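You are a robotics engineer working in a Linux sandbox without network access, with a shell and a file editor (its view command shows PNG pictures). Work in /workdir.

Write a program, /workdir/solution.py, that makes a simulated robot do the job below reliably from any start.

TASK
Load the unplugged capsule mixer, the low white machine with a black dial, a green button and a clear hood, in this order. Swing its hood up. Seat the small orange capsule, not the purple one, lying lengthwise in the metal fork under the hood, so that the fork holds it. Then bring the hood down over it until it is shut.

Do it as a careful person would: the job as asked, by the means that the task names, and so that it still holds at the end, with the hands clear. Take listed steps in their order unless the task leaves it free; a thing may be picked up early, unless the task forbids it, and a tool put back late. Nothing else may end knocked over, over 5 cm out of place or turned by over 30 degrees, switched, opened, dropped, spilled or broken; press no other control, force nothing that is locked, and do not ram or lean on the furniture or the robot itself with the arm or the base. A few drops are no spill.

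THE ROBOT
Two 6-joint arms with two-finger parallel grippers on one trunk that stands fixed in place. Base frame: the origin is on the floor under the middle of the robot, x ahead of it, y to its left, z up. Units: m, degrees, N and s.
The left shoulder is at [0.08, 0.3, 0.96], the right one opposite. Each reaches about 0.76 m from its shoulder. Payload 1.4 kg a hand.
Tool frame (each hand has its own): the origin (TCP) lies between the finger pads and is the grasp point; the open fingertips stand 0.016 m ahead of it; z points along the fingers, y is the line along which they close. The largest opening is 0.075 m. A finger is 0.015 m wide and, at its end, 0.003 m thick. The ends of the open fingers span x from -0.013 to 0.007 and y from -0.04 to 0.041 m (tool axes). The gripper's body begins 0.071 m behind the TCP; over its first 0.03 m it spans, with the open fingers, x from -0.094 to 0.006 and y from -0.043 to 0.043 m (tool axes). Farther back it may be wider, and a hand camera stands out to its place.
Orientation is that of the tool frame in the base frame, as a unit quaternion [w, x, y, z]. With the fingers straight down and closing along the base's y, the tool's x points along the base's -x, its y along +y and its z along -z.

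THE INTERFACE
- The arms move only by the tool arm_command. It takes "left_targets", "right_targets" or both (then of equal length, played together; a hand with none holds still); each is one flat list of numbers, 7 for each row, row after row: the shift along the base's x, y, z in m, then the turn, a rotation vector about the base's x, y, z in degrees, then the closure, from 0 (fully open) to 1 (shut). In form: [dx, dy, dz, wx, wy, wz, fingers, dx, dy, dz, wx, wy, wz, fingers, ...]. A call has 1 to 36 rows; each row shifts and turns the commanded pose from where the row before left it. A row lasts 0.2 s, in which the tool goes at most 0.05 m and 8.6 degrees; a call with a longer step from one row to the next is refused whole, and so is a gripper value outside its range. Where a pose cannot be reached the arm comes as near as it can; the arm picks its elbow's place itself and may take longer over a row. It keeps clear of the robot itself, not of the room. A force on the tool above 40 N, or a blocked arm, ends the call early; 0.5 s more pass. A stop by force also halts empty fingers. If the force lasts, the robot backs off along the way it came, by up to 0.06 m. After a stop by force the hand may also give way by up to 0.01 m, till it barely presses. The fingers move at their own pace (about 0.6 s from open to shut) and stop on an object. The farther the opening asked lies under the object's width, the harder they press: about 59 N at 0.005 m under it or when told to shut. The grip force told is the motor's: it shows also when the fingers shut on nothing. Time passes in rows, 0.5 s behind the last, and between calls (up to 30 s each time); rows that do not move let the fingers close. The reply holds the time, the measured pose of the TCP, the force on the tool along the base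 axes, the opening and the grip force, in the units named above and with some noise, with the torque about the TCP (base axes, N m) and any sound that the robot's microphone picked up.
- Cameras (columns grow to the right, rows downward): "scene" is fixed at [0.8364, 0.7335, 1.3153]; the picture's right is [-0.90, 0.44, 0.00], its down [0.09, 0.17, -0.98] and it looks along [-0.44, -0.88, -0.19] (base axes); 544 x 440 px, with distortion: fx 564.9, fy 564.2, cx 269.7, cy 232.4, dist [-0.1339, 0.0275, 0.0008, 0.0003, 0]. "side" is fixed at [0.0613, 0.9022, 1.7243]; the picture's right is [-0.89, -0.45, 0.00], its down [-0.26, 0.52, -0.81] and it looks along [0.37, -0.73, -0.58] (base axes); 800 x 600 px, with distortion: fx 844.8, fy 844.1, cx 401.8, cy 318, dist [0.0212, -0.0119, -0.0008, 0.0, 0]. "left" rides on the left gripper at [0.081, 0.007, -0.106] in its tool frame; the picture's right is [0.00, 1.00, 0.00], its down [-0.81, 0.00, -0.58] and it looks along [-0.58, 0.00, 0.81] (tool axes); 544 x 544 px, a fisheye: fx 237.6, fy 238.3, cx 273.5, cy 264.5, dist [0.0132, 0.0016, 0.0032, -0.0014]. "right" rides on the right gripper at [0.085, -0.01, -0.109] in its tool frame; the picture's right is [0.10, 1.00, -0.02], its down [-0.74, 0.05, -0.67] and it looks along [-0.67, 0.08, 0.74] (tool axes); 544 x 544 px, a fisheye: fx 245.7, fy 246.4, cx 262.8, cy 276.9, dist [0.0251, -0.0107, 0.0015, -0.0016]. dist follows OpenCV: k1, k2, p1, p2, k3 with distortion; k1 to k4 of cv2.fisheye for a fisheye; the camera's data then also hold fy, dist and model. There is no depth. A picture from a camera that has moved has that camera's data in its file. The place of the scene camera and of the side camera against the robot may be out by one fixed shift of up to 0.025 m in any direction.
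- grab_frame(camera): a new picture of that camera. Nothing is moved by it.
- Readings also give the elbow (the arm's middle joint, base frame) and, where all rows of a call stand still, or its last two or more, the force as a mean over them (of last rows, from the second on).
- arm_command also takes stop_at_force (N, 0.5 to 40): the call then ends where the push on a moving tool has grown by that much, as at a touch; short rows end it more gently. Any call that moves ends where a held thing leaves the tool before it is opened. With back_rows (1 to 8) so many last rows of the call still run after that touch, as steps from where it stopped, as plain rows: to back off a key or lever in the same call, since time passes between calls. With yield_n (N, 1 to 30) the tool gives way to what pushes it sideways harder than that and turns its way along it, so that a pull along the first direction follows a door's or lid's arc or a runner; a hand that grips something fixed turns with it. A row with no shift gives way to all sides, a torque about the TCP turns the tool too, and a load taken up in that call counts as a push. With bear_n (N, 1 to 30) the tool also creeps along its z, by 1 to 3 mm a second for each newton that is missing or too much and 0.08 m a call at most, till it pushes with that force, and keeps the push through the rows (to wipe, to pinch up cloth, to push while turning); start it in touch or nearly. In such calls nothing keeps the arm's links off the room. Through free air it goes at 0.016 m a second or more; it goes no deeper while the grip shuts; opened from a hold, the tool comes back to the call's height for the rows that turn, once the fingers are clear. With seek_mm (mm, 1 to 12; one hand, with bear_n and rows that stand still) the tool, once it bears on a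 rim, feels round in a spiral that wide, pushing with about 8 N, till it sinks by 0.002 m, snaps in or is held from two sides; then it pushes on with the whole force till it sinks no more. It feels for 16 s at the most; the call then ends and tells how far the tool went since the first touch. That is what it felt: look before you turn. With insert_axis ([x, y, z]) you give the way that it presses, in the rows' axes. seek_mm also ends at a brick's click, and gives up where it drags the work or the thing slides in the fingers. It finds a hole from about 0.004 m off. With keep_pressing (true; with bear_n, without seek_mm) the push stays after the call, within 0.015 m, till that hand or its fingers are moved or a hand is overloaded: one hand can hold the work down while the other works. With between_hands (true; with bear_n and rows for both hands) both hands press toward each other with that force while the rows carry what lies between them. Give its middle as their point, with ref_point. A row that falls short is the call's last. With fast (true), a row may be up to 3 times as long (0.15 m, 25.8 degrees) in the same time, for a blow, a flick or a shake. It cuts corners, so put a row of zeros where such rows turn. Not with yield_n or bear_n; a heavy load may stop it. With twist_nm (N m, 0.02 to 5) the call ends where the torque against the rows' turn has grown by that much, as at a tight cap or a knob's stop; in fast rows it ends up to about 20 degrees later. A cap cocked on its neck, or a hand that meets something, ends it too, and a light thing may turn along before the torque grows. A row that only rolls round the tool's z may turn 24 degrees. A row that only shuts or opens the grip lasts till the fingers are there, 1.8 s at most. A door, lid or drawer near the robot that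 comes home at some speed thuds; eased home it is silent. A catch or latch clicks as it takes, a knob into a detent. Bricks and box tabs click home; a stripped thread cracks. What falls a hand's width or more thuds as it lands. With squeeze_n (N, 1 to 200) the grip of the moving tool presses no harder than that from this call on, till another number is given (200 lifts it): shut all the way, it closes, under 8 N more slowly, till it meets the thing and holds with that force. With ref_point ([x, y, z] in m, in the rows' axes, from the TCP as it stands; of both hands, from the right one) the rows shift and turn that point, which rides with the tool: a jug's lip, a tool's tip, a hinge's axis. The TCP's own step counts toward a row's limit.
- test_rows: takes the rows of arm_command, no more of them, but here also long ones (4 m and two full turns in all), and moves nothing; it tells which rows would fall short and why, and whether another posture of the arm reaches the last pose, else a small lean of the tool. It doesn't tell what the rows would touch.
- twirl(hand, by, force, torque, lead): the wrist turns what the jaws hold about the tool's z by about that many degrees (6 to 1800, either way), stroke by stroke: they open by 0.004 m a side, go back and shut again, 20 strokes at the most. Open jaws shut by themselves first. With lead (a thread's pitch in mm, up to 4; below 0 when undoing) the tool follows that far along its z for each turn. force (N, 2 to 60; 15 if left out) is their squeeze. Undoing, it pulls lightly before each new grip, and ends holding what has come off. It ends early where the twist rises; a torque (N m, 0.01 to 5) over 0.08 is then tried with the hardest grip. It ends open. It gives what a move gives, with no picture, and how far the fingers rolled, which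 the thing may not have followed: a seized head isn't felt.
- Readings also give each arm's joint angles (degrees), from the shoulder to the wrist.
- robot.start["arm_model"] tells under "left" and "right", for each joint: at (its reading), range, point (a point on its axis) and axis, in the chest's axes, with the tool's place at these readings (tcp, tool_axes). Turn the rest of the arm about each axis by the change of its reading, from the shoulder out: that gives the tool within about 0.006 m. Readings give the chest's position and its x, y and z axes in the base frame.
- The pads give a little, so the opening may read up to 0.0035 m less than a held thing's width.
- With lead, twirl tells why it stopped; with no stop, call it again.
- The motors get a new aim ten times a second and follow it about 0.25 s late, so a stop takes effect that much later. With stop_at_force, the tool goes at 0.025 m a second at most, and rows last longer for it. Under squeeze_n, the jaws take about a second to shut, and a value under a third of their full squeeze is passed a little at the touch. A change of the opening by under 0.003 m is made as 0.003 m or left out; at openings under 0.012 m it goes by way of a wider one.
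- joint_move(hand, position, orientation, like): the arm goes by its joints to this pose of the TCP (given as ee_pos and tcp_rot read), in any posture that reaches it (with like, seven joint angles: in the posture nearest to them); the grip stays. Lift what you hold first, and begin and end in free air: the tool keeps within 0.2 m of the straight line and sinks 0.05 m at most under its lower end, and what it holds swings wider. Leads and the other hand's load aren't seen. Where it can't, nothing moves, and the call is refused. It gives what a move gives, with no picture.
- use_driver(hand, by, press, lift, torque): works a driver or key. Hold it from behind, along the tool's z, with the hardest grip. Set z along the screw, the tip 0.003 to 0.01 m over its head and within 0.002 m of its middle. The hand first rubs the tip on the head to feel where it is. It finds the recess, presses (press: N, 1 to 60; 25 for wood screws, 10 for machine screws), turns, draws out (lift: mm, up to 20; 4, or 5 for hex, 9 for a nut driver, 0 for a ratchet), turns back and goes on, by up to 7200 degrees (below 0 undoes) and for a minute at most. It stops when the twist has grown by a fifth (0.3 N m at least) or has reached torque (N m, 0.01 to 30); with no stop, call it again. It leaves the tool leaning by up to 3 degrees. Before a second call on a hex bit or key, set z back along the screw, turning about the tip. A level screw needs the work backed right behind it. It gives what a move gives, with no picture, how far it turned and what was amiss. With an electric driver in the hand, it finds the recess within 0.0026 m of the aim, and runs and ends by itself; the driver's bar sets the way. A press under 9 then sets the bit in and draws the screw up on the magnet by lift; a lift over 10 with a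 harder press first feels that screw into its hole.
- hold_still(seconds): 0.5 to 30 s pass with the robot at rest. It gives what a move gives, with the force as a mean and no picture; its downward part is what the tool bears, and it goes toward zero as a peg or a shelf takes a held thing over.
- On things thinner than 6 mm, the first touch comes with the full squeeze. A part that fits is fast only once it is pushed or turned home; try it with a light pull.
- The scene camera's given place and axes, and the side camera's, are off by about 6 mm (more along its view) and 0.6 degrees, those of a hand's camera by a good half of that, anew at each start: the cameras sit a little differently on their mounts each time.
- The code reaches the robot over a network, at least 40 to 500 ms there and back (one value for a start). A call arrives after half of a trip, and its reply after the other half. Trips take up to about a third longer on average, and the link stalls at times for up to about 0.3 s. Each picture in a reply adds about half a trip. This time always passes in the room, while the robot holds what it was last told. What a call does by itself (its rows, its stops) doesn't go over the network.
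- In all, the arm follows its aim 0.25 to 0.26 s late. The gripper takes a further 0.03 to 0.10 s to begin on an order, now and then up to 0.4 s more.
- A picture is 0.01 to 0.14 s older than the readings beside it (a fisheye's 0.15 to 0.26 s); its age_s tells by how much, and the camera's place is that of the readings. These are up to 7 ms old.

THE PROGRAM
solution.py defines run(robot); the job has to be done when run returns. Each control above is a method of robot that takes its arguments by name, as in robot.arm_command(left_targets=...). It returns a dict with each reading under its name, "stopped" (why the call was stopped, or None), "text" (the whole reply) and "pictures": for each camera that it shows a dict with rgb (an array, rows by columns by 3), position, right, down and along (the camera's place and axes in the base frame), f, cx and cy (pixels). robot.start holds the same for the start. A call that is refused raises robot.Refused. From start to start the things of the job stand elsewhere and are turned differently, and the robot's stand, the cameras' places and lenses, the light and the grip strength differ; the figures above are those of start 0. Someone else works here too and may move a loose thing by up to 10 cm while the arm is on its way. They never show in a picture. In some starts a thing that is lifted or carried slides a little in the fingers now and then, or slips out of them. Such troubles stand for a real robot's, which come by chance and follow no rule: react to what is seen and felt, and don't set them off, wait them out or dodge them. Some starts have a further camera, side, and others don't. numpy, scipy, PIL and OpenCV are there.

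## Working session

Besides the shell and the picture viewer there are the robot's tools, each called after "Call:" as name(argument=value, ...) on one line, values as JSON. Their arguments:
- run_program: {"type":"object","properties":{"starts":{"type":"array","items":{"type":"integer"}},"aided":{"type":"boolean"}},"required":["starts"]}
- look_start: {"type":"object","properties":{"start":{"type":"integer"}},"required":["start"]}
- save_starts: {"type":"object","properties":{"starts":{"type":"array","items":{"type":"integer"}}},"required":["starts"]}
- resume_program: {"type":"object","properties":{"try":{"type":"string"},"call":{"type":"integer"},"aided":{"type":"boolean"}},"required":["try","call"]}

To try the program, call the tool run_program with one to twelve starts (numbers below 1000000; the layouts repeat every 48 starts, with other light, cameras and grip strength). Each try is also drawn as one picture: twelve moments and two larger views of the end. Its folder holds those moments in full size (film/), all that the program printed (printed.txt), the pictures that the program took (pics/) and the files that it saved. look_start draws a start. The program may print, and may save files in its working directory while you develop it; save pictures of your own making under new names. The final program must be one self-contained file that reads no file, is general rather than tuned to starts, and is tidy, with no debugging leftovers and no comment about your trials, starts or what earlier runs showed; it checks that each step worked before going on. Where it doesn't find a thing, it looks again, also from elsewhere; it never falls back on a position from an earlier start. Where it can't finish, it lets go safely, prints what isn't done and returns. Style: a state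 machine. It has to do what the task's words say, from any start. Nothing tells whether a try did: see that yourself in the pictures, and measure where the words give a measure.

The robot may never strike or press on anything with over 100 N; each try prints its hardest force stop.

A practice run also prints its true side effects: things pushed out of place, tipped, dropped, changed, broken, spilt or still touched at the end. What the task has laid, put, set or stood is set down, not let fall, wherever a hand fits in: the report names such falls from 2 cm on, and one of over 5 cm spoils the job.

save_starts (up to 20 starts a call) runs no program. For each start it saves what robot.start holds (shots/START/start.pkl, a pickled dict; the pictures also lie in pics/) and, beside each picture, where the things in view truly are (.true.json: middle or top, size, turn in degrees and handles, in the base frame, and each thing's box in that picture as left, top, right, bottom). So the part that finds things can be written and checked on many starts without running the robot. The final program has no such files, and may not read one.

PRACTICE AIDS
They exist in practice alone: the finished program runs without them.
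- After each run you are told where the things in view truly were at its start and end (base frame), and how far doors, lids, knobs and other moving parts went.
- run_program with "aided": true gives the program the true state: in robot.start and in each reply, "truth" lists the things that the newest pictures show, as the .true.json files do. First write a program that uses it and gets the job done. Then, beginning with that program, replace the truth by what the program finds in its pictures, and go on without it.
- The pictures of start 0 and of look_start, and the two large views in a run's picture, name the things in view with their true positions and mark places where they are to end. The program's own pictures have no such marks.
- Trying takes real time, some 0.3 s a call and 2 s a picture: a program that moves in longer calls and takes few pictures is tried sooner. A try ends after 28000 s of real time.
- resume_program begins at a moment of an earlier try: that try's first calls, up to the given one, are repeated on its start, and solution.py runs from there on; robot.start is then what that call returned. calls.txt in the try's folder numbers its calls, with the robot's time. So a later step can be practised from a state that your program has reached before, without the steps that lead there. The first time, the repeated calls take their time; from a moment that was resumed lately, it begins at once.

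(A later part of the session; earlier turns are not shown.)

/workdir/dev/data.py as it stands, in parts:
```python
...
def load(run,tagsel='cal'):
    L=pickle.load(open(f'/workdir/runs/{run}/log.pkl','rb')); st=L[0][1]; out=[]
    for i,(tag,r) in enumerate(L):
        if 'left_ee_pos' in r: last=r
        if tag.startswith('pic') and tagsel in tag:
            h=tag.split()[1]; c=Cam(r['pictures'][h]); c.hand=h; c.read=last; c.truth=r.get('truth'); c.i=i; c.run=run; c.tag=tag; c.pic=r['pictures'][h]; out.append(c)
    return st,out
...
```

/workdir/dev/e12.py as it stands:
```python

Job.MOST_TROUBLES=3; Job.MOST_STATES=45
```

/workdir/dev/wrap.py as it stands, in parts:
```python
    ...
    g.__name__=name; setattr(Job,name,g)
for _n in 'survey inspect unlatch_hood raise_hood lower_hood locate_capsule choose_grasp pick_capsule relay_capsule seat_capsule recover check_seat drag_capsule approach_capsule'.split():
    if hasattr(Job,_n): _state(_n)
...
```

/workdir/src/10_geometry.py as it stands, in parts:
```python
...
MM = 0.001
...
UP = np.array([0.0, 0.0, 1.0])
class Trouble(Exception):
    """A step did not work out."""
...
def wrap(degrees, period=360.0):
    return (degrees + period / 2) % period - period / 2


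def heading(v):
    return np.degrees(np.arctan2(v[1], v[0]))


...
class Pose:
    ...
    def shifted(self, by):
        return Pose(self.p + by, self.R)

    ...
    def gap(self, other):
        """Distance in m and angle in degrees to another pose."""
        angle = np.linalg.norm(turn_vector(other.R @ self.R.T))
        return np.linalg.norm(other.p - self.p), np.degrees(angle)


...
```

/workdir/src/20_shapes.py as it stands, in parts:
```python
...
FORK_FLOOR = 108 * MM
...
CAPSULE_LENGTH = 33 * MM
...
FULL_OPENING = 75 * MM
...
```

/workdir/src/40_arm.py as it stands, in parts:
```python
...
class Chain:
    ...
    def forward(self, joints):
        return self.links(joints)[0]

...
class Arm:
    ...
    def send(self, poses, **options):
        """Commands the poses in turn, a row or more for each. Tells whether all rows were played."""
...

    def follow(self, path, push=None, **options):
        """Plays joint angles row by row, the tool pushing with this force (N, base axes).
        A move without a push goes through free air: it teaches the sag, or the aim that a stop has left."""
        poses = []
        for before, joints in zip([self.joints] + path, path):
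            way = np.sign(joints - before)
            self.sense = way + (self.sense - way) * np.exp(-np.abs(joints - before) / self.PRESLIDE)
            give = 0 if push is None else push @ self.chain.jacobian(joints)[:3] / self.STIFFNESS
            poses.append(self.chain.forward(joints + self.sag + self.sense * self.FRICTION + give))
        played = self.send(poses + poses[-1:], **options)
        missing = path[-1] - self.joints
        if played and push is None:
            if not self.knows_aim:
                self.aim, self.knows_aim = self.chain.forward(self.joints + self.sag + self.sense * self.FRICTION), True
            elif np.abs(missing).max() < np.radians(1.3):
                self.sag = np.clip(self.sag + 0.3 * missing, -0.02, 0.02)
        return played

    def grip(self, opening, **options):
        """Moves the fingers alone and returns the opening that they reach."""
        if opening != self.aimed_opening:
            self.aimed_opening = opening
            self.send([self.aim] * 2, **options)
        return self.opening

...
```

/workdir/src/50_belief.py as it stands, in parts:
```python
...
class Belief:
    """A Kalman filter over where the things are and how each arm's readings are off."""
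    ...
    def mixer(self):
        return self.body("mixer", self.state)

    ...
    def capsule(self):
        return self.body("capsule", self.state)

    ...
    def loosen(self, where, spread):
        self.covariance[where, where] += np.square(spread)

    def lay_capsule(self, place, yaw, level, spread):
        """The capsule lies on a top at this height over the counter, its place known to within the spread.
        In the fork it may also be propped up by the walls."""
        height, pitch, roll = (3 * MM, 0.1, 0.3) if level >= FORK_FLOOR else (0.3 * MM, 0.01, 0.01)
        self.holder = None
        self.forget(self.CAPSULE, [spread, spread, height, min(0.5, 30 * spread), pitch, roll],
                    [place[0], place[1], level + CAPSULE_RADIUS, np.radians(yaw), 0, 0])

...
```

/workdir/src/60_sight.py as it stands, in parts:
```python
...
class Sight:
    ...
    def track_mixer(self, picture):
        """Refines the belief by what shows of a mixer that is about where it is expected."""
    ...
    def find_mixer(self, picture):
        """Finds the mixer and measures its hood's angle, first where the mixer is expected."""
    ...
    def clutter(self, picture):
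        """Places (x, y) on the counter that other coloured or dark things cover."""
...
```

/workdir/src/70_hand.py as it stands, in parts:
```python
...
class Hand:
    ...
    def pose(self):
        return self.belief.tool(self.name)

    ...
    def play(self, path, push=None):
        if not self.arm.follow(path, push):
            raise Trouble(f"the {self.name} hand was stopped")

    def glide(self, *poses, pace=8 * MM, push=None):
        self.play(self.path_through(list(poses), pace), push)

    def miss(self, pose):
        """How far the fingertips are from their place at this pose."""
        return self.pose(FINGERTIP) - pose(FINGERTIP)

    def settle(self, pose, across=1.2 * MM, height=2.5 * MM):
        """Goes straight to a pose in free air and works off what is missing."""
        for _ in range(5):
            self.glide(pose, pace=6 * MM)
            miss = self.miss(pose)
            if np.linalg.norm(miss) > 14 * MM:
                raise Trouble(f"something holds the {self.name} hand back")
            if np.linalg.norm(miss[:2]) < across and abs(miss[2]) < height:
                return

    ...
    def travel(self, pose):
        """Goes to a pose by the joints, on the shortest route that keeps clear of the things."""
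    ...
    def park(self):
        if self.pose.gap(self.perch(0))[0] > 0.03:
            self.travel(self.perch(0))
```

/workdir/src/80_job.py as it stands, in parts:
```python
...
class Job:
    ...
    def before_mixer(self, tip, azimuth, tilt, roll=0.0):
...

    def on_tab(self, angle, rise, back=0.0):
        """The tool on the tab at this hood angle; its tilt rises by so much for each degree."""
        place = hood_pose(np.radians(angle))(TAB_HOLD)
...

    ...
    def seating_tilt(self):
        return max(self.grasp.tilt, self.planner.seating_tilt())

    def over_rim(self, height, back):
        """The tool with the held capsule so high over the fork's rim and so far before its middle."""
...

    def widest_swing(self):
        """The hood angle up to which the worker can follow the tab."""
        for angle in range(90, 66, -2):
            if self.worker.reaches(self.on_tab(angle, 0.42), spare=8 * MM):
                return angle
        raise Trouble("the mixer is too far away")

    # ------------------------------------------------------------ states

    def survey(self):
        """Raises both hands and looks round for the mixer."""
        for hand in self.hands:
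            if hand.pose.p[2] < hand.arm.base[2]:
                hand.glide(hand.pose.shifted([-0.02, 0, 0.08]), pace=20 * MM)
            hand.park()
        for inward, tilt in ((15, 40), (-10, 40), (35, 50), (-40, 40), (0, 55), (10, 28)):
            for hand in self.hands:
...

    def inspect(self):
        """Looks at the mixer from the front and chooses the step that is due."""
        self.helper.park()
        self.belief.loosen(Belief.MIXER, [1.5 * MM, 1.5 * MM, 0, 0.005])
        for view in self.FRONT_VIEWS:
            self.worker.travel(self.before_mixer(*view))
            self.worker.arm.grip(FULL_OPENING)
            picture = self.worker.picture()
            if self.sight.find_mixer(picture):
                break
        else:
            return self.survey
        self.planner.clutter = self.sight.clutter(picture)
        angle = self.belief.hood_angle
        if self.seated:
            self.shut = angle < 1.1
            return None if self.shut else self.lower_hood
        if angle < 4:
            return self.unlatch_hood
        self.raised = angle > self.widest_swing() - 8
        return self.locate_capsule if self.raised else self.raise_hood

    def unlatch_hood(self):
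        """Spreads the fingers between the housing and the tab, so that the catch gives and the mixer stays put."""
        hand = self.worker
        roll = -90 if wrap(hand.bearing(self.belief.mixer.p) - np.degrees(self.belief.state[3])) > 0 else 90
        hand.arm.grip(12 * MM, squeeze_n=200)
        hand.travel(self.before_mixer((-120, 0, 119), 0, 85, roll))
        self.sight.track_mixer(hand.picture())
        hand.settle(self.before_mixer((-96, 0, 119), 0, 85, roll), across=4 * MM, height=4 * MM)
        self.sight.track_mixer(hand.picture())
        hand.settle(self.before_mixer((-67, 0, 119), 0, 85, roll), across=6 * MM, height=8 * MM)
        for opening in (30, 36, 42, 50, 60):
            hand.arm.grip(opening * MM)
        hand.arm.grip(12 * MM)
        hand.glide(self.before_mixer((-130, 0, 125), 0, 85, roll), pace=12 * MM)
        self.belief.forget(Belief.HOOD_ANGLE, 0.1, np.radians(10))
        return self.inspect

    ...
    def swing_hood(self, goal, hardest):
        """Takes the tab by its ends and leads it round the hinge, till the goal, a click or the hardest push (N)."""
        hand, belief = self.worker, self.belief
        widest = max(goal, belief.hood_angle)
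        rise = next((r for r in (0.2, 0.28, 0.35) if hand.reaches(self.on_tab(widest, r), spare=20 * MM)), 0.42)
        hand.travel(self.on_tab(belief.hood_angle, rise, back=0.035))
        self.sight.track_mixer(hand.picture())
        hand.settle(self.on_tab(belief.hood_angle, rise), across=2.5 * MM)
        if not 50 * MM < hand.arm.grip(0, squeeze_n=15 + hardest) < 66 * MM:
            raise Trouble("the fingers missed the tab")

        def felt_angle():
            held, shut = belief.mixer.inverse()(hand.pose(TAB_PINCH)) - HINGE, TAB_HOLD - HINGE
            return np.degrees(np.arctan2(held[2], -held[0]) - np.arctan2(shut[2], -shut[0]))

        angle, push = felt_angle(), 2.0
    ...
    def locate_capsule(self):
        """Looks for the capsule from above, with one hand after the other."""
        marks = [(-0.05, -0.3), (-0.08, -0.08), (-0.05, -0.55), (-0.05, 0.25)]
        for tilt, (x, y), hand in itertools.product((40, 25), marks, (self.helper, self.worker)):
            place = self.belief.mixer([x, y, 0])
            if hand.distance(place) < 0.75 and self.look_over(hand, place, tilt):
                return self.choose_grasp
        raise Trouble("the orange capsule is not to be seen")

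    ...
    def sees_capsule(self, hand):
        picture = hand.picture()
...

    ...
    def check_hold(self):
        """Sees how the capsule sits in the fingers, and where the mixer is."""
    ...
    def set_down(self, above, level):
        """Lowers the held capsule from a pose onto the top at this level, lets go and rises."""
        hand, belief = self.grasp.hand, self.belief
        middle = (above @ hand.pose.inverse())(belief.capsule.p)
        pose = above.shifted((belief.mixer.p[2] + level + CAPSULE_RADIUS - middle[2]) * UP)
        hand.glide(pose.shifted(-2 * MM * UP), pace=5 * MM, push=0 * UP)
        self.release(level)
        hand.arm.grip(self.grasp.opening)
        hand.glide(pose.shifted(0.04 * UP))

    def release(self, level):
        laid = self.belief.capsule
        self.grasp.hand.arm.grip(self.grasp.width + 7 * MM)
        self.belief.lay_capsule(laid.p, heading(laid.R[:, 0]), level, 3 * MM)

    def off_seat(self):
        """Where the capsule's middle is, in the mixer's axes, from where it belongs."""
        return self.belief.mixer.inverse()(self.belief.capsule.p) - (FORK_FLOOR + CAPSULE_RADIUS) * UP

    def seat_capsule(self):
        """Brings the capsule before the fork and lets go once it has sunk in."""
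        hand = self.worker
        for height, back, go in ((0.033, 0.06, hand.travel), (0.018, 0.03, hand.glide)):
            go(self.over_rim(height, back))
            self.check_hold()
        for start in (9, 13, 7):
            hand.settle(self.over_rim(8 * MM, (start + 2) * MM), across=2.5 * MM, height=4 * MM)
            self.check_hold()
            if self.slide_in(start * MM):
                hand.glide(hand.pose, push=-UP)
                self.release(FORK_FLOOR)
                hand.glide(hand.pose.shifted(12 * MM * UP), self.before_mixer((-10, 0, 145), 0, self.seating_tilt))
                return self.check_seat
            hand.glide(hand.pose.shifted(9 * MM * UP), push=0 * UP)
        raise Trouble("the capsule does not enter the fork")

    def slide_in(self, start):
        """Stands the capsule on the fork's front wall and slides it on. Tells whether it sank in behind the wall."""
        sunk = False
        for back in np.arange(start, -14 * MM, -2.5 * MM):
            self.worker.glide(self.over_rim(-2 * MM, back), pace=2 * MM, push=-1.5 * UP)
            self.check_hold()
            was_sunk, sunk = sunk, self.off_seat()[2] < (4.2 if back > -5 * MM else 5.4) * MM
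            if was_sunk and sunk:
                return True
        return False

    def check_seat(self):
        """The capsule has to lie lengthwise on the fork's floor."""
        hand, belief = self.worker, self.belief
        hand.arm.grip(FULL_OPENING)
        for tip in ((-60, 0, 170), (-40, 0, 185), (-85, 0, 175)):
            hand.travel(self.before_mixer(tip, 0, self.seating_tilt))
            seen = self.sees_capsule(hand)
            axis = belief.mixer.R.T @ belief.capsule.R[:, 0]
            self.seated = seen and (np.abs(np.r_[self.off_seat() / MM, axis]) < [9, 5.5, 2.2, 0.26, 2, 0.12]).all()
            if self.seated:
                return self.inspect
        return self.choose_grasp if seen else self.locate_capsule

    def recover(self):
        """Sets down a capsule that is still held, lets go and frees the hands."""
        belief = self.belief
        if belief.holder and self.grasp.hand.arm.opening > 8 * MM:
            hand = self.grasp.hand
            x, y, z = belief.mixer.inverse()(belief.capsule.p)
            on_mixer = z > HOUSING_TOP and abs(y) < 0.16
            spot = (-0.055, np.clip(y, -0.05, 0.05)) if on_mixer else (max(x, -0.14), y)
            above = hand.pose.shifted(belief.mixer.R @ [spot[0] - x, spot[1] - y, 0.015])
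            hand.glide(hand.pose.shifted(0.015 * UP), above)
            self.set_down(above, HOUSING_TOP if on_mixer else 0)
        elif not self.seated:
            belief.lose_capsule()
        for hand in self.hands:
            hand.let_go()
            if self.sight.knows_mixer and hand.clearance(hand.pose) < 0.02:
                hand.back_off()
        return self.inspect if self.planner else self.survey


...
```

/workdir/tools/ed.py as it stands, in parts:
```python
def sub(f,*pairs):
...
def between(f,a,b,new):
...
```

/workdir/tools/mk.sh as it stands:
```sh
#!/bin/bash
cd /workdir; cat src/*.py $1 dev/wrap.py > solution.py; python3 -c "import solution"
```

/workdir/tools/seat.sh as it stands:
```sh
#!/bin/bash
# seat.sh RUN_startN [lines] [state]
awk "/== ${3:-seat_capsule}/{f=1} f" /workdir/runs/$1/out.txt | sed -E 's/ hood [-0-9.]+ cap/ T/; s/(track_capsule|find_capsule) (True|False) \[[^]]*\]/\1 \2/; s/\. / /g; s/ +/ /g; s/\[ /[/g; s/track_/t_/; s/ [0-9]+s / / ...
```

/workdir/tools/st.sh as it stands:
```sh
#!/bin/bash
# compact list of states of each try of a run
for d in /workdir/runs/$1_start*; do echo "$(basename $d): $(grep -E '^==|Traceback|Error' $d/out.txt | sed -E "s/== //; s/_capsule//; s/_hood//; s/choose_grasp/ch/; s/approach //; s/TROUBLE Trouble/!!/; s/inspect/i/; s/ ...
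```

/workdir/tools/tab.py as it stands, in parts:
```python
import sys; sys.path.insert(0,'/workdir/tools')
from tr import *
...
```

Call:
run_program(starts=[7,9,18,44], aided=true)

```text
start 7: the program ran to its end; ended at 279 s after 186 calls; force stops 0; side effects: mixer was pushed out of place; picture: runs/015_start7/film.png
truly, at the start (base frame, m): mixer hood middle [0.65, 0.034, 0.988], turned to -0.0 degrees (shut 0.0, open 100.0); cement capsule middle [0.487, -0.073, 0.862], turned 138.0 degrees; mixer fork inside top [0.649, 0.034, 0.962], turned -97.0 degrees; cement capsule middle [0.481, -0.269, 0.862], turned -97.0 degrees; mixer time dial middle [0.544, 0.099, 0.901], turned to 0.0 degrees (shut 0.0, open 140.0); brace top drawer middle [0.642, -0.353, 0.721], slid to -0.0 (shut 0.0, open 0.36); mixer start button middle [0.538, -0.013, 0.901], slid to -0.0 (shut 0.0, open 0.003); dappen dish middle [0.707, -0.397, 0.869], turned -97.0 degrees; capsule mixer middle [0.648, 0.034, 0.905], turned -97.0 degrees; composite syringe middle [0.763, 0.304, 0.863], turned -97.0 degrees; root canal top drawer middle [0.711, 0.207, 0.721], slid to 0.0 (shut 0.0, open 0.36); mixer fork middle [0.652, 0.033, 0.963], slid to 0.0 (shut -0.005, open 0.005); brace third drawer middle [0.642, -0.353, 0.583], slid to 0.0 (shut 0.0, open 0.36); rinse cup middle [0.768, -0.475, 0.896], turned -97.0 degrees; composite test block middle [0.806, -0.328, 0.863], turned -92.0 degrees; composite test block middle [0.818, -0.229, 0.863], turned -92.0 degrees
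truly, at the end (base frame, m): mixer hood middle [0.685, 0.036, 1.032], turned to 79.0 degrees (shut 0.0, open 100.0); cement capsule middle [0.592, 0.048, 0.97], turned 83.0 degrees; mixer fork inside top [0.593, 0.047, 0.962], turned -97.0 degrees; cement capsule middle [0.481, -0.269, 0.862], turned -97.0 degrees; mixer time dial middle [0.488, 0.112, 0.901], turned to 0.0 degrees (shut 0.0, open 140.0); mixer start button middle [0.483, 0.0, 0.901], slid to -0.0 (shut 0.0, open 0.003); mixer fork middle [0.597, 0.047, 0.963], slid to -0.0 (shut -0.005, open 0.005); capsule mixer middle [0.592, 0.047, 0.905], turned -97.0 degrees; dappen dish middle [0.707, -0.397, 0.869], turned -97.0 degrees
truly, parts that move: mixer hood turns from 0 (shut) to 100 (open) degrees: -0 at the start, -0 to 79.2 on the way, 79 at the end; mixer time dial turns from 0 (shut) to 140 (open) degrees: 0 at the start, 0 to 0 on the way, 0 at the end; brace top drawer slides from 0 (shut) to 360 (open) mm: -0 at the start, -0 to -0 on the way, -0 at the end; mixer start button slides from 0 (shut) to 3 (open) mm: -0 at the start, -0 to -0 on the way, -0 at the end; root canal top drawer slides from 0 (shut) to 360 (open) mm: 0 at the start, 0 to 0 on the way, 0 at the end; mixer fork slides from -5 (shut) to 5 (open) mm: 0 at the start, -0.7 to 0.1 on the way, -0 at the end; brace third drawer slides from 0 (shut) to 360 (open) mm: 0 at the start, 0 to 0 on the way, 0 at the end; spore incubator power switch turns from -25 (shut) to 25 (open) degrees: -25 at the start, -25 to -25 on the way, -25 at the end
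choose_grasp: no hand gets at the capsule
Not done: swing the hood up, seat the capsule, shut the hood.

start 9: the program ran to its end; ended at 296 s after 165 calls; force stops 0; side effects: none; picture: runs/015_start9/film.png
truly, at the start (base frame, m): mixer hood middle [0.634, 0.133, 0.983], turned to -0.0 degrees (shut 0.0, open 100.0); cement capsule middle [0.71, -0.113, 0.858], turned -84.0 degrees; mixer fork inside top [0.633, 0.133, 0.958], turned -89.0 degrees; mixer time dial middle [0.52, 0.183, 0.897], turned to 0.0 degrees (shut 0.0, open 140.0); cement capsule middle [0.627, -0.187, 0.858], turned -89.0 degrees; mixer start button middle [0.53, 0.071, 0.896], slid to -0.0 (shut 0.0, open 0.003); capsule mixer middle [0.632, 0.133, 0.901], turned -89.0 degrees; mixer fork middle [0.637, 0.133, 0.958], slid to 0.0 (shut -0.005, open 0.005); root canal top drawer middle [0.671, 0.314, 0.716], slid to 0.0 (shut 0.0, open 0.36); composite syringe middle [0.708, 0.416, 0.858], turned -89.0 degrees; brace top drawer middle [0.68, -0.251, 0.716], slid to -0.0 (shut 0.0, open 0.36); dappen dish middle [0.75, -0.285, 0.865], turned -89.0 degrees; root canal third drawer middle [0.671, 0.314, 0.578], slid to 0.0 (shut 0.0, open 0.36); brace third drawer middle [0.68, -0.251, 0.578], slid to 0.0 (shut 0.0, open 0.36); capsule mixer cord middle [0.799, 0.152, 0.874]; control vial middle [0.819, 0.366, 0.88], turned -89.0 degrees
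truly, at the end (base frame, m): mixer hood middle [0.634, 0.133, 0.983], turned to -0.0 degrees (shut 0.0, open 100.0); cement capsule middle [0.633, 0.132, 0.965], turned -90.0 degrees; mixer fork inside top [0.633, 0.133, 0.958], turned -89.0 degrees; mixer time dial middle [0.52, 0.183, 0.897], turned to 0.0 degrees (shut 0.0, open 140.0); mixer fork middle [0.637, 0.133, 0.958], slid to 0.0 (shut -0.005, open 0.005); mixer start button middle [0.53, 0.071, 0.897], slid to -0.0 (shut 0.0, open 0.003); capsule mixer middle [0.632, 0.133, 0.901], turned -89.0 degrees; cement capsule middle [0.627, -0.187, 0.858], turned -89.0 degrees; composite syringe middle [0.708, 0.416, 0.858], turned -89.0 degrees; dappen dish middle [0.75, -0.285, 0.865], turned -89.0 degrees
truly, parts that move: mixer hood turns from 0 (shut) to 100 (open) degrees: -0 at the start, -0 to 89.9 on the way, -0 at the end; mixer time dial turns from 0 (shut) to 140 (open) degrees: 0 at the start, 0 to 0 on the way, 0 at the end; mixer start button slides from 0 (shut) to 3 (open) mm: -0 at the start, -0 to -0 on the way, -0 at the end; mixer fork slides from -5 (shut) to 5 (open) mm: 0 at the start, 0 to 0.3 on the way, 0 at the end; root canal top drawer slides from 0 (shut) to 360 (open) mm: 0 at the start, 0 to 0 on the way, 0 at the end; brace top drawer slides from 0 (shut) to 360 (open) mm: -0 at the start, -0 to -0 on the way, -0 at the end; root canal third drawer slides from 0 (shut) to 360 (open) mm: 0 at the start, 0 to 0 on the way, 0 at the end; brace third drawer slides from 0 (shut) to 360 (open) mm: 0 at the start, 0 to 0 on the way, 0 at the end
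The capsule is seated and the hood is shut.

start 18: the program ran to its end; ended at 239 s after 148 calls; force stops 0; side effects: none; picture: runs/015_start18/film.png
truly, at the start (base frame, m): mixer hood middle [0.639, 0.169, 0.984], turned to -0.0 degrees (shut 0.0, open 100.0); cement capsule middle [0.693, -0.073, 0.858], turned -24.0 degrees; mixer fork inside top [0.639, 0.169, 0.958], turned -85.0 degrees; mixer time dial middle [0.522, 0.212, 0.897], turned to 0.0 degrees (shut 0.0, open 140.0); mixer start button middle [0.54, 0.101, 0.897], slid to -0.0 (shut 0.0, open 0.003); capsule mixer middle [0.638, 0.169, 0.901], turned -85.0 degrees; mixer fork middle [0.642, 0.169, 0.959], slid to 0.0 (shut -0.005, open 0.005); root canal top drawer middle [0.664, 0.352, 0.717], slid to 0.0 (shut 0.0, open 0.36); composite syringe middle [0.695, 0.457, 0.859], turned -85.0 degrees; brace top drawer middle [0.711, -0.211, 0.717], slid to -0.0 (shut 0.0, open 0.36); dappen dish middle [0.783, -0.24, 0.865], turned -85.0 degrees; root canal third drawer middle [0.664, 0.352, 0.578], slid to 0.0 (shut 0.0, open 0.36); capsule mixer cord middle [0.806, 0.196, 0.875]; control vial middle [0.809, 0.414, 0.881], turned -85.0 degrees; cement capsule middle [0.811, -0.138, 0.858], turned -85.0 degrees; brace third drawer middle [0.711, -0.211, 0.578], slid to 0.0 (shut 0.0, open 0.36)
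truly, at the end (base frame, m): mixer hood middle [0.639, 0.169, 0.984], turned to -0.0 degrees (shut 0.0, open 100.0); cement capsule middle [0.641, 0.17, 0.966], turned -86.0 degrees; mixer fork inside top [0.639, 0.169, 0.958], turned -85.0 degrees; mixer time dial middle [0.523, 0.212, 0.897], turned to 0.0 degrees (shut 0.0, open 140.0); mixer fork middle [0.642, 0.17, 0.959], slid to -0.0 (shut -0.005, open 0.005); mixer start button middle [0.54, 0.101, 0.897], slid to -0.0 (shut 0.0, open 0.003); capsule mixer middle [0.638, 0.169, 0.901], turned -85.0 degrees; composite syringe middle [0.695, 0.457, 0.859], turned -85.0 degrees
truly, parts that move: mixer hood turns from 0 (shut) to 100 (open) degrees: -0 at the start, -0 to 88.8 on the way, -0 at the end; mixer time dial turns from 0 (shut) to 140 (open) degrees: 0 at the start, 0 to 0 on the way, 0 at the end; mixer start button slides from 0 (shut) to 3 (open) mm: -0 at the start, -0 to -0 on the way, -0 at the end; mixer fork slides from -5 (shut) to 5 (open) mm: 0 at the start, 0 to 0.1 on the way, -0 at the end; root canal top drawer slides from 0 (shut) to 360 (open) mm: 0 at the start, 0 to 0 on the way, 0 at the end; brace top drawer slides from 0 (shut) to 360 (open) mm: -0 at the start, -0 to -0 on the way, -0 at the end; root canal third drawer slides from 0 (shut) to 360 (open) mm: 0 at the start, 0 to 0 on the way, 0 at the end; brace third drawer slides from 0 (shut) to 360 (open) mm: 0 at the start, 0 to 0 on the way, 0 at the end
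The capsule is seated and the hood is shut.

start 44: the program ran to its end; ended at 198 s after 133 calls; force stops 0; side effects: none; picture: runs/015_start44/film.png
truly, at the start (base frame, m): mixer hood middle [0.664, 0.079, 0.998], turned to -0.0 degrees (shut 0.0, open 100.0); cement capsule middle [0.644, -0.139, 0.872], turned 76.0 degrees; mixer fork inside top [0.664, 0.079, 0.972], turned -97.0 degrees; mixer time dial middle [0.558, 0.144, 0.911], turned to 0.0 degrees (shut 0.0, open 140.0); cement capsule middle [0.648, -0.303, 0.872], turned -97.0 degrees; brace top drawer middle [0.658, -0.308, 0.731], slid to -0.0 (shut 0.0, open 0.36); mixer start button middle [0.553, 0.032, 0.911], slid to -0.0 (shut 0.0, open 0.003); dappen dish middle [0.723, -0.351, 0.879], turned -97.0 degrees; capsule mixer middle [0.663, 0.079, 0.916], turned -97.0 degrees; mixer fork middle [0.667, 0.079, 0.973], slid to 0.0 (shut -0.005, open 0.005); root canal top drawer middle [0.725, 0.253, 0.731], slid to 0.0 (shut 0.0, open 0.36); composite syringe middle [0.776, 0.35, 0.873], turned -97.0 degrees; brace third drawer middle [0.658, -0.308, 0.593], slid to 0.0 (shut 0.0, open 0.36); rinse cup middle [0.785, -0.429, 0.906], turned -97.0 degrees; composite test block middle [0.822, -0.282, 0.873], turned -92.0 degrees; rinse cup middle [0.752, -0.536, 0.906], turned -97.0 degrees
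truly, at the end (base frame, m): mixer hood middle [0.665, 0.079, 0.998], turned to -0.0 degrees (shut 0.0, open 100.0); cement capsule middle [0.661, 0.078, 0.98], turned 84.0 degrees; mixer fork inside top [0.664, 0.079, 0.972], turned -97.0 degrees; mixer time dial middle [0.559, 0.144, 0.911], turned to 0.0 degrees (shut 0.0, open 140.0); cement capsule middle [0.648, -0.303, 0.872], turned -97.0 degrees; mixer start button middle [0.554, 0.032, 0.911], slid to -0.0 (shut 0.0, open 0.003); mixer fork middle [0.667, 0.079, 0.973], slid to 0.0 (shut -0.005, open 0.005); capsule mixer middle [0.663, 0.079, 0.916], turned -97.0 degrees; dappen dish middle [0.723, -0.351, 0.879], turned -97.0 degrees
truly, parts that move: mixer hood turns from 0 (shut) to 100 (open) degrees: -0 at the start, -0 to 85.8 on the way, -0 at the end; mixer time dial turns from 0 (shut) to 140 (open) degrees: 0 at the start, 0 to 0 on the way, 0 at the end; brace top drawer slides from 0 (shut) to 360 (open) mm: -0 at the start, -0 to -0 on the way, -0 at the end; mixer start button slides from 0 (shut) to 3 (open) mm: -0 at the start, -0 to -0 on the way, -0 at the end; mixer fork slides from -5 (shut) to 5 (open) mm: 0 at the start, 0 to 0 on the way, 0 at the end; root canal top drawer slides from 0 (shut) to 360 (open) mm: 0 at the start, 0 to 0 on the way, 0 at the end; brace third drawer slides from 0 (shut) to 360 (open) mm: 0 at the start, 0 to 0 on the way, 0 at the end; spore incubator power switch turns from -25 (shut) to 25 (open) degrees: -25 at the start, -25 to -25 on the way, -25 at the end
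The capsule is seated and the hood is shut.
```

```bash
cd /workdir && tools/st.sh 015; cat > tools/mv.py <<'E'
# calls in which the mixer moved
import pickle,sys,glob,numpy as np
for d in sorted(glob.glob(f'/workdir/runs/{sys.argv[1]}*')):
    last=None; o=[]
    for i,e in enumerate(pickle.load(open(d+'/log.pkl','rb'))):
        for t in e[1].get('truth') or []:
            if t['name']=='mixer fork inside':
                p=np.array(t['top'])
                if last is not None and np.abs(p-last).max()>.0015: o.append(f"{i}:{((p-last)*1e3).round().astype(int).tolist()}"); last=p
                if last is None: last=p
    if o: print(d.split('/')[-1],*o)
E
python3 tools/mv.py 015; python3 tools/mv.py 014_start17;  tools/seat.sh 015_start7 36 | sed -n '7,$p' | sed -E 's/push \[[^]]*\]//; s/ held.*rel/ rel/'
```

```text
015_start18: OPEN (r (90 0) 55 az 20)|drag|locate|(r 90 47 az 60)|pick|relay|(l 90 44 az -1)| DONE
015_start44: OPEN (r -90 44 az -10)|(r 0 47 az 75)|pick|relay|(l -90 47 az -38)| DONE
015_start7: OPEN (l 180 40 az -42)|pick|relay|(l -90 47 az 39)|pick|seat|check_seat|(l 90 50 az -5)|locate|(l -90 47 az -11)|(l 90 47 az -7)|(l -90 47 az -10)|locate|(l -90 47 az -7)|(l 90 47 az -7)|locate|(l -90 47 az -6)|(l 90 47 az -5)|(l -90 50 az -0)|locate|(l -90 47 az -6)|(l 90 47 az -6)|!!(no hand gets at the capsule)|recover|i|recover|
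015_start9: OPEN (r (-90 0) 51 az 16)|drag|locate|(r (-55 0) 40 az 16)|drag|locate|(r 90 40 az 17)|pick|relay|(l 90 40 az -3)| DONE
015_start7 100:[-56, 13, 0]
014_start17 111:[-4, 1, 0]
 85 t_capsule True 81 rel [-10.8 1.8 128.8] T [-8 1 129.] 90.0 13
 86 l 5 tip [-8.3 -0.5 120 ] err [-1.8 0.4 2.9] F [-4.8 1.7 1.3]  T [-8 1 124.] 90.0 12
 87 t_capsule True 81 rel [-10.5 0.2 123.1] T [-8 1 124.] 90.0 12
 88 l 3 tip [-7 -0.1 119.7] err [-2.5 0.9 2.8] F [-6.4 2.5 0.7]  T [-7 0 124.] 90.0 12
 89 t_capsule True 82 rel [-8.6 0.6 122.8] T [-7 0 124.] 90.0 12
 90 l 3 tip [-4.7 -0.4 116.5] err [-2.2 0.6 -0.4] F [-4.8 1.8 1.3]  T [-4 0 120.] 90.0 12
 91 t_capsule True 82 rel [-5.8 0.3 119.4] T [-4 0 120.] 90.0 12
 92 l 3 tip [-3.6 -0.4 113.4] err [-3.4 0.7 -3.5] F [-8.7 3.2 0.3]  T [-3 -0 117.] 90.0 12
 93 t_capsule True 82 rel [-4.6 0.5 116.5] T [-3 -0 117.] 90.0 12
 94 l 4 tip [-3.6 -1.1 113.2] err [-5.7 0.3 -3.8] F [-8.7 3.4 -0.3]  T [-3 -0 117.] 90.0 11
 95 t_capsule True 82 rel [-4.3 -0.2 116.2] T [-3 -0 117.] 90.0 11
 96 l 1 tip [-3.9 -1 113.5] err [-0.2 0.1 0.3] F [-5.7 2.6 0.4]  T [-3 -0 117.] 90.0 11
 97 l grip 40.0 -> 32.8 0.0 T [-3 -0 117.] 90.0 11
 98 l 5 tip [-5 -2.7 116.4] err [4.6 -3.2 -28.6] F [21.5 -11 -1.6] T [-2 1 117.] 90.0 11
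== check_seat 
 99 l grip 75.0 -> 33.0 0.1 T [-3 -0 117.] 89.0 11
 100 l 4 tip [-62.4 2.5 117.2] err [-2.1 2.7 -52.8] F [5.5 -0.1 -10.4] T [-1 -0 115.] 90.0 0
 101 t_mixer False [659.4 38.6 856.8] -6.8 hood 78.1
 101 t_capsule False 82 rel [-4.7 -0.4 115 ] T [-1 -0 115.] 90.0 0
 101 find_capsule False 82 rel [-4.7 -0.4 115 ] T [-1 -0 115.] 90.0 0
 102 l 3 tip [-40.2 -0.3 175.7] err [-0.2 -0.3 -9.3] F [-1.5 0.1 -1.6] T [-1 1 115.] 90.0 0
 103 t_mixer False [659.4 38.6 856.7] -6.8 hood 78.1
 103 t_capsule False 82 rel [-4.7 -0.3 115 ] T [-1 1 115.] 90.0 0
 103 find_capsule True -95 rel [-34.3 -2.7 102 ] T [-1 1 115.] 90.0 0
 104 l 3 tip [-83.1 -2.6 180.8] err [1.6 -2.8 5.8] F [4.8 -1.9 0.9] T [-1 1 115.] 90.0 0
 105 t_mixer False [659.4 38.6 856.6] -6.8 hood 78.1
 105 t_capsule True -95 rel [-32.4 -2.8 102.1] T [-1 1 115.] 90.0 0
== choose_grasp 
== approach_capsule ('l', 'skew', 90, 'tilt', 50, 'az -5')
 106 l grip 50.0 -> 49.9 0.0 T [-1 1 115.] 90.0 0
```

```bash
cd /workdir && for s in 9 18; do grep -B1 -A3 '== drag' runs/015_start$s/out.txt | sed -E 's/ hood [-0-9.]+ cap/ T/; s/ F \[[^]]*\]//; s/push \[[^]]*\]//; s/ +/ /g' | cut -c1-120; done; cat > tools/stat.py <<'E'
import glob,sys,re,numpy as np
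from collections import defaultdict
C=defaultdict(lambda:[0,0]); E=[]
for pat in sys.argv[1:]:
  for f in sorted(glob.glob(f'/workdir/runs/{pat}*/out.txt')):
    if '015_start7' in f: continue
    st=''; n={}
    for l in open(f):
        if l.startswith('=='): st=l.split()[1]; n={}
        m=re.search(r'(track_mixer|track_capsule) (True|False)',l)
        if m: k=m[1][6:]; n[k]=min(n.get(k,0)+1,4); C[st[:8],k,n[k]][m[2]=='True']+=1
        m=re.search(r'err \[([^]]*)\]',l)
        if m and 'push' not in l: E.append((round(np.linalg.norm([float(x) for x in m[1].split()]),1),f.split('/')[-2],st))
print(*[f'{k[0]}.{k[1][0]}{k[2]}:{v[0]}/{sum(v)}' for k,v in sorted(C.items())]); print(*[f'{a} {b} {c};' for a,b,c in sorted(E)[-5:]])
E
python3 tools/stat.py 013 014 015
```

```text
 53 track_capsule True [ 711. -104.2 855.9] -84 rel [ 68. -239.9 7. ] T [ 73. -247. 7.] -85.0 0
== drag_capsule 
 54 101s r 3 tip [ 91.3 -236.2 11. ] err [0.7 0.6 0.3] T [ 74. -247. 7.] -84.0 0
 55 107s r 21 tip [ 17.7 -257.7 13.6] err [4.3 0.5 2.8] T [ 6. -265. 7.] -75.0 0
 56 109s r 7 tip [ 17.6 -257.7 58.8] err [-0.1 -0. -4.8] T [ 6. -265. 7.] -75.0 0
--
 74 track_capsule True [ 649. -127. 854.4] -74 rel [ 6.5 -261.7 6.9] T [ 6. -265. 7.] -75.0 0
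== drag_capsule 
 75 141s r 3 tip [ 25.2 -259.9 8.2] err [ 0.7 -0.3 -1.1] T [ 8. -265. 7.] -75.0 0
 76 146s r 21 tip [ -51.2 -279.7 10.1] err [1.6 0.2 0.8] T [ -66. -287. 7.] -76.0 0
 77 149s r 7 tip [ -52.6 -280.5 56.1] err [-1.3 -0.8 -4.1] T [ -66. -287. 7.] -76.0 0
 61 track_capsule True [700.4 -71.9 859.6] -24 rel [ 36. -245.1 7. ] T [ 33. -246. 7.] -29.0 0
== drag_capsule 
 62 100s r 3 tip [ 63.6 -234.4 11.2] err [-0.1 0.2 0.3] T [ 34. -246. 8.] -29.0 4
 63 105s r 20 tip [ -12.1 -255.9 12.5] err [ 1.7 -0.7 1.7] T [ -36. -263. 7.] -37.0 0
 64 107s r 7 tip [ -13.7 -257.2 60.5] err [-1.5 -1.4 -2. ] T [ -36. -263. 7.] -37.0 0
approach.c1:2/10 approach.c2:1/10 approach.c3:0/9 approach.c4:0/12 approach.m1:5/10 approach.m2:5/10 approach.m3:5/9 approach.m4:6/12 check_se.c1:0/11 check_se.c2:0/4 check_se.c3:0/4 check_se.m1:2/11 check_se.m2:0/4 check_se.m3:0/4 locate_c.m1:0/30 lower_ho.m1:1/11 pick_cap.c1:4/32 pick_cap.c2:4/24 pick_cap.c3:0/20 pick_cap.c4:0/40 pick_cap.m1:6/32 pick_cap.m2:5/24 pick_cap.m3:4/20 pick_cap.m4:8/40 raise_ho.m1:0/15 relay_ca.c1:0/11 relay_ca.c2:0/11 relay_ca.m1:3/11 relay_ca.m2:4/11 seat_cap.c1:0/11 seat_cap.c2:0/11 seat_cap.c3:0/11 seat_cap.c4:0/63 seat_cap.m1:0/11 seat_cap.m2:0/11 seat_cap.m3:0/11 seat_cap.m4:4/63 unlatch_.m1:0/15 unlatch_.m2:0/15
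8.4 015_start18 relay_capsule; 8.4 015_start9 pick_capsule; 28.9 014_start21 seat_capsule; 29.2 013_start0 recover; 31.3 014_start17 seat_capsule;
```

```bash
cd /workdir && python3 - <<'E'
import sys; sys.path.insert(0,'/workdir/tools')
from ed import *
between('src/40_arm.py','    def follow(self','        poses = []','''    def follow(self, path, push=None):
        """Plays joint angles row by row, the tool pushing with this force (N, base axes), and tells whether
        it got through. A move without a push goes through free air: it teaches the sag, or the aim after a stop."""
''')
between('src/40_arm.py','        played = self.send(poses + poses[-1:]','    def grip(','''        played = self.send(poses + poses[-1:])
        if played and push is None:
            astray, missing = self.pose.gap(self.chain.forward(path[-1]))[0], path[-1] - self.joints
            if self.knows_aim and astray > 16 * MM:
                played = False
            elif np.abs(missing).max() < np.radians(1.3) and astray < 10 * MM:
                self.sag = np.clip(self.sag + 0.3 * missing, -0.02, 0.02)
            elif not self.knows_aim:
                self.aim = self.chain.forward(self.joints + self.sag + self.sense * self.FRICTION)
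            self.knows_aim = played
        return played

''')
sub('src/70_hand.py',('''            if np.linalg.norm(miss) > 14 * MM:
                raise Trouble(f"something holds the {self.name} hand back")
''',''),('hand was stopped")','hand was held back")'))
between('src/80_job.py','    def inspect(self):','    def unlatch_hood','''    def inspect(self):
        """Looks at the mixer from the front and chooses the step that is due."""
        self.helper.park()
        self.planner.clutter = self.sight.clutter(self.view_mixer())
        angle = self.belief.hood_angle
        if self.seated:
            self.shut = angle < 1.1
            return None if self.shut else self.lower_hood
        if angle < 4:
            return self.unlatch_hood
        self.raised = angle > min(self.widest_swing() - 8, 78)
        return self.locate_capsule if self.raised else self.raise_hood

''')
sub('src/80_job.py',('''    # ------------------------------------------------------------ states
''','''    # ------------------------------------------------------------ looking

    def view_mixer(self):
        """Finds the mixer from the front and returns the picture."""
        self.belief.loosen(Belief.MIXER, [1.5 * MM, 1.5 * MM, 0, 0.005])
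        for view in self.FRONT_VIEWS:
            self.worker.travel(self.before_mixer(*view))
            if not self.belief.holder:
                self.worker.arm.grip(FULL_OPENING)
            picture = self.worker.picture()
            if self.sight.find_mixer(picture):
                return picture
        self.planner = None
        raise Trouble("the mixer is not where it was")

    def go_to_mixer(self, pose):
        """Travels to pose(). If the mixer does not show there as expected, it is sought anew first."""
        self.worker.travel(pose())
        if not self.sight.track_mixer(self.worker.picture()):
            self.view_mixer()
            self.worker.travel(pose())
            self.sight.track_mixer(self.worker.picture())

    # ------------------------------------------------------------ states
'''),
('''        hand.travel(self.before_mixer((-120, 0, 119), 0, 85, roll))
        self.sight.track_mixer(hand.picture())
''','''        self.go_to_mixer(lambda: self.before_mixer((-120, 0, 119), 0, 85, roll))
'''),
('''        hand.travel(self.on_tab(belief.hood_angle, rise, back=0.035))
        self.sight.track_mixer(hand.picture())
''','''        self.go_to_mixer(lambda: self.on_tab(belief.hood_angle, rise, back=0.035))
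'''),
('''            self.view_mixer()
            self.worker.travel(pose())''','''            opening = self.worker.arm.aimed_opening
            self.view_mixer()
            self.worker.arm.grip(opening)
            self.worker.travel(pose())'''),
('''                return self.choose_grasp
        raise Trouble("the orange''','''                return self.check_seat if np.linalg.norm(self.off_seat()) < 15 * MM else self.choose_grasp
        raise Trouble("the orange'''),
('return max(self.grasp.tilt, self.planner.seating_tilt())','return max(self.grasp.tilt if self.belief.holder else 0, self.planner.seating_tilt())'),
('''        self.release(level)
        hand.arm.grip(self.grasp.opening)
''','''        self.release(self.grasp.opening, level)
'''))
between('src/80_job.py','    def release(self','    def off_seat','''    def release(self, opening, level):
        laid = self.belief.capsule
        self.grasp.hand.arm.grip(opening)
        self.belief.lay_capsule(laid.p, heading(laid.R[:, 0]), level, 3 * MM)

''')
between('src/80_job.py','    def seat_capsule(self):','    def slide_in','''    def seat_capsule(self):
        """Brings the capsule before the fork and works it in."""
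        hand = self.worker
        self.go_to_mixer(lambda: self.over_rim(0.033, 0.06))
        self.check_hold()
        hand.glide(self.over_rim(0.018, 0.03))
        self.check_hold()
        for start in np.array([9, 13, 7]) * MM:
            hand.settle(self.over_rim(8 * MM, start + 2 * MM), across=2.5 * MM, height=4 * MM)
            self.check_hold()
            if self.slide_in(start):
                return self.leave_capsule
            hand.glide(hand.pose.shifted(9 * MM * UP), push=0 * UP)
        raise Trouble("the capsule does not enter the fork")

''')
between('src/80_job.py','    def check_seat(self):','    def recover','''    def leave_capsule(self):
        """Fingers that have followed the capsule between the fork's side walls rise till they can open."""
        hand, opening = self.worker, CAPSULE_LENGTH + 6 * MM
        sunk = hand.pose.shifted(MM * self.belief.mixer.R[:, 0])
        hand.glide(sunk, push=-0.5 * UP)
        for rise in np.arange(2, 14) * MM:
            if hand.arm.grip(opening) > opening - 3 * MM:
                self.release(opening, FORK_FLOOR)
                hand.glide(hand.pose.shifted(22 * MM * UP))
                return self.check_seat
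            hand.arm.grip(0)
            for _ in range(4):
                if hand.miss(sunk)[2] < rise - MM:
                    hand.glide(sunk.shifted(rise * UP))
        raise Trouble("the fingers do not open in the fork")

    def check_seat(self):
        """The capsule has to lie lengthwise on the fork's floor."""
        hand, belief = self.worker, self.belief
        hand.arm.grip(FULL_OPENING)
        for tip in ((-60, 0, 170), (-40, 0, 185), (-85, 0, 175)):
            self.go_to_mixer(lambda: self.before_mixer(tip, 0, self.seating_tilt))
            seen = self.sees_capsule(hand)
            axis = belief.mixer.R.T @ belief.capsule.R[:, 0]
            lengthwise = abs(axis[0]) < 0.26 and abs(axis[2]) < 0.12
            self.seated = seen and lengthwise and (np.abs(self.off_seat()) < np.array([9, 5.5, 2.2]) * MM).all()
            if self.seated:
                return self.inspect
        if not seen:
            raise Trouble("the capsule does not show in the fork")
        return self.choose_grasp

''')
sub('dev/wrap.py',("drag_capsule approach","drag_capsule leave_capsule approach"))
E
sed -i 's/pick|seat|check_seat/pick|seat|leave|check_seat/' tools/st.sh; tools/mk.sh dev/e12.py
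```

```text
(no output)
```

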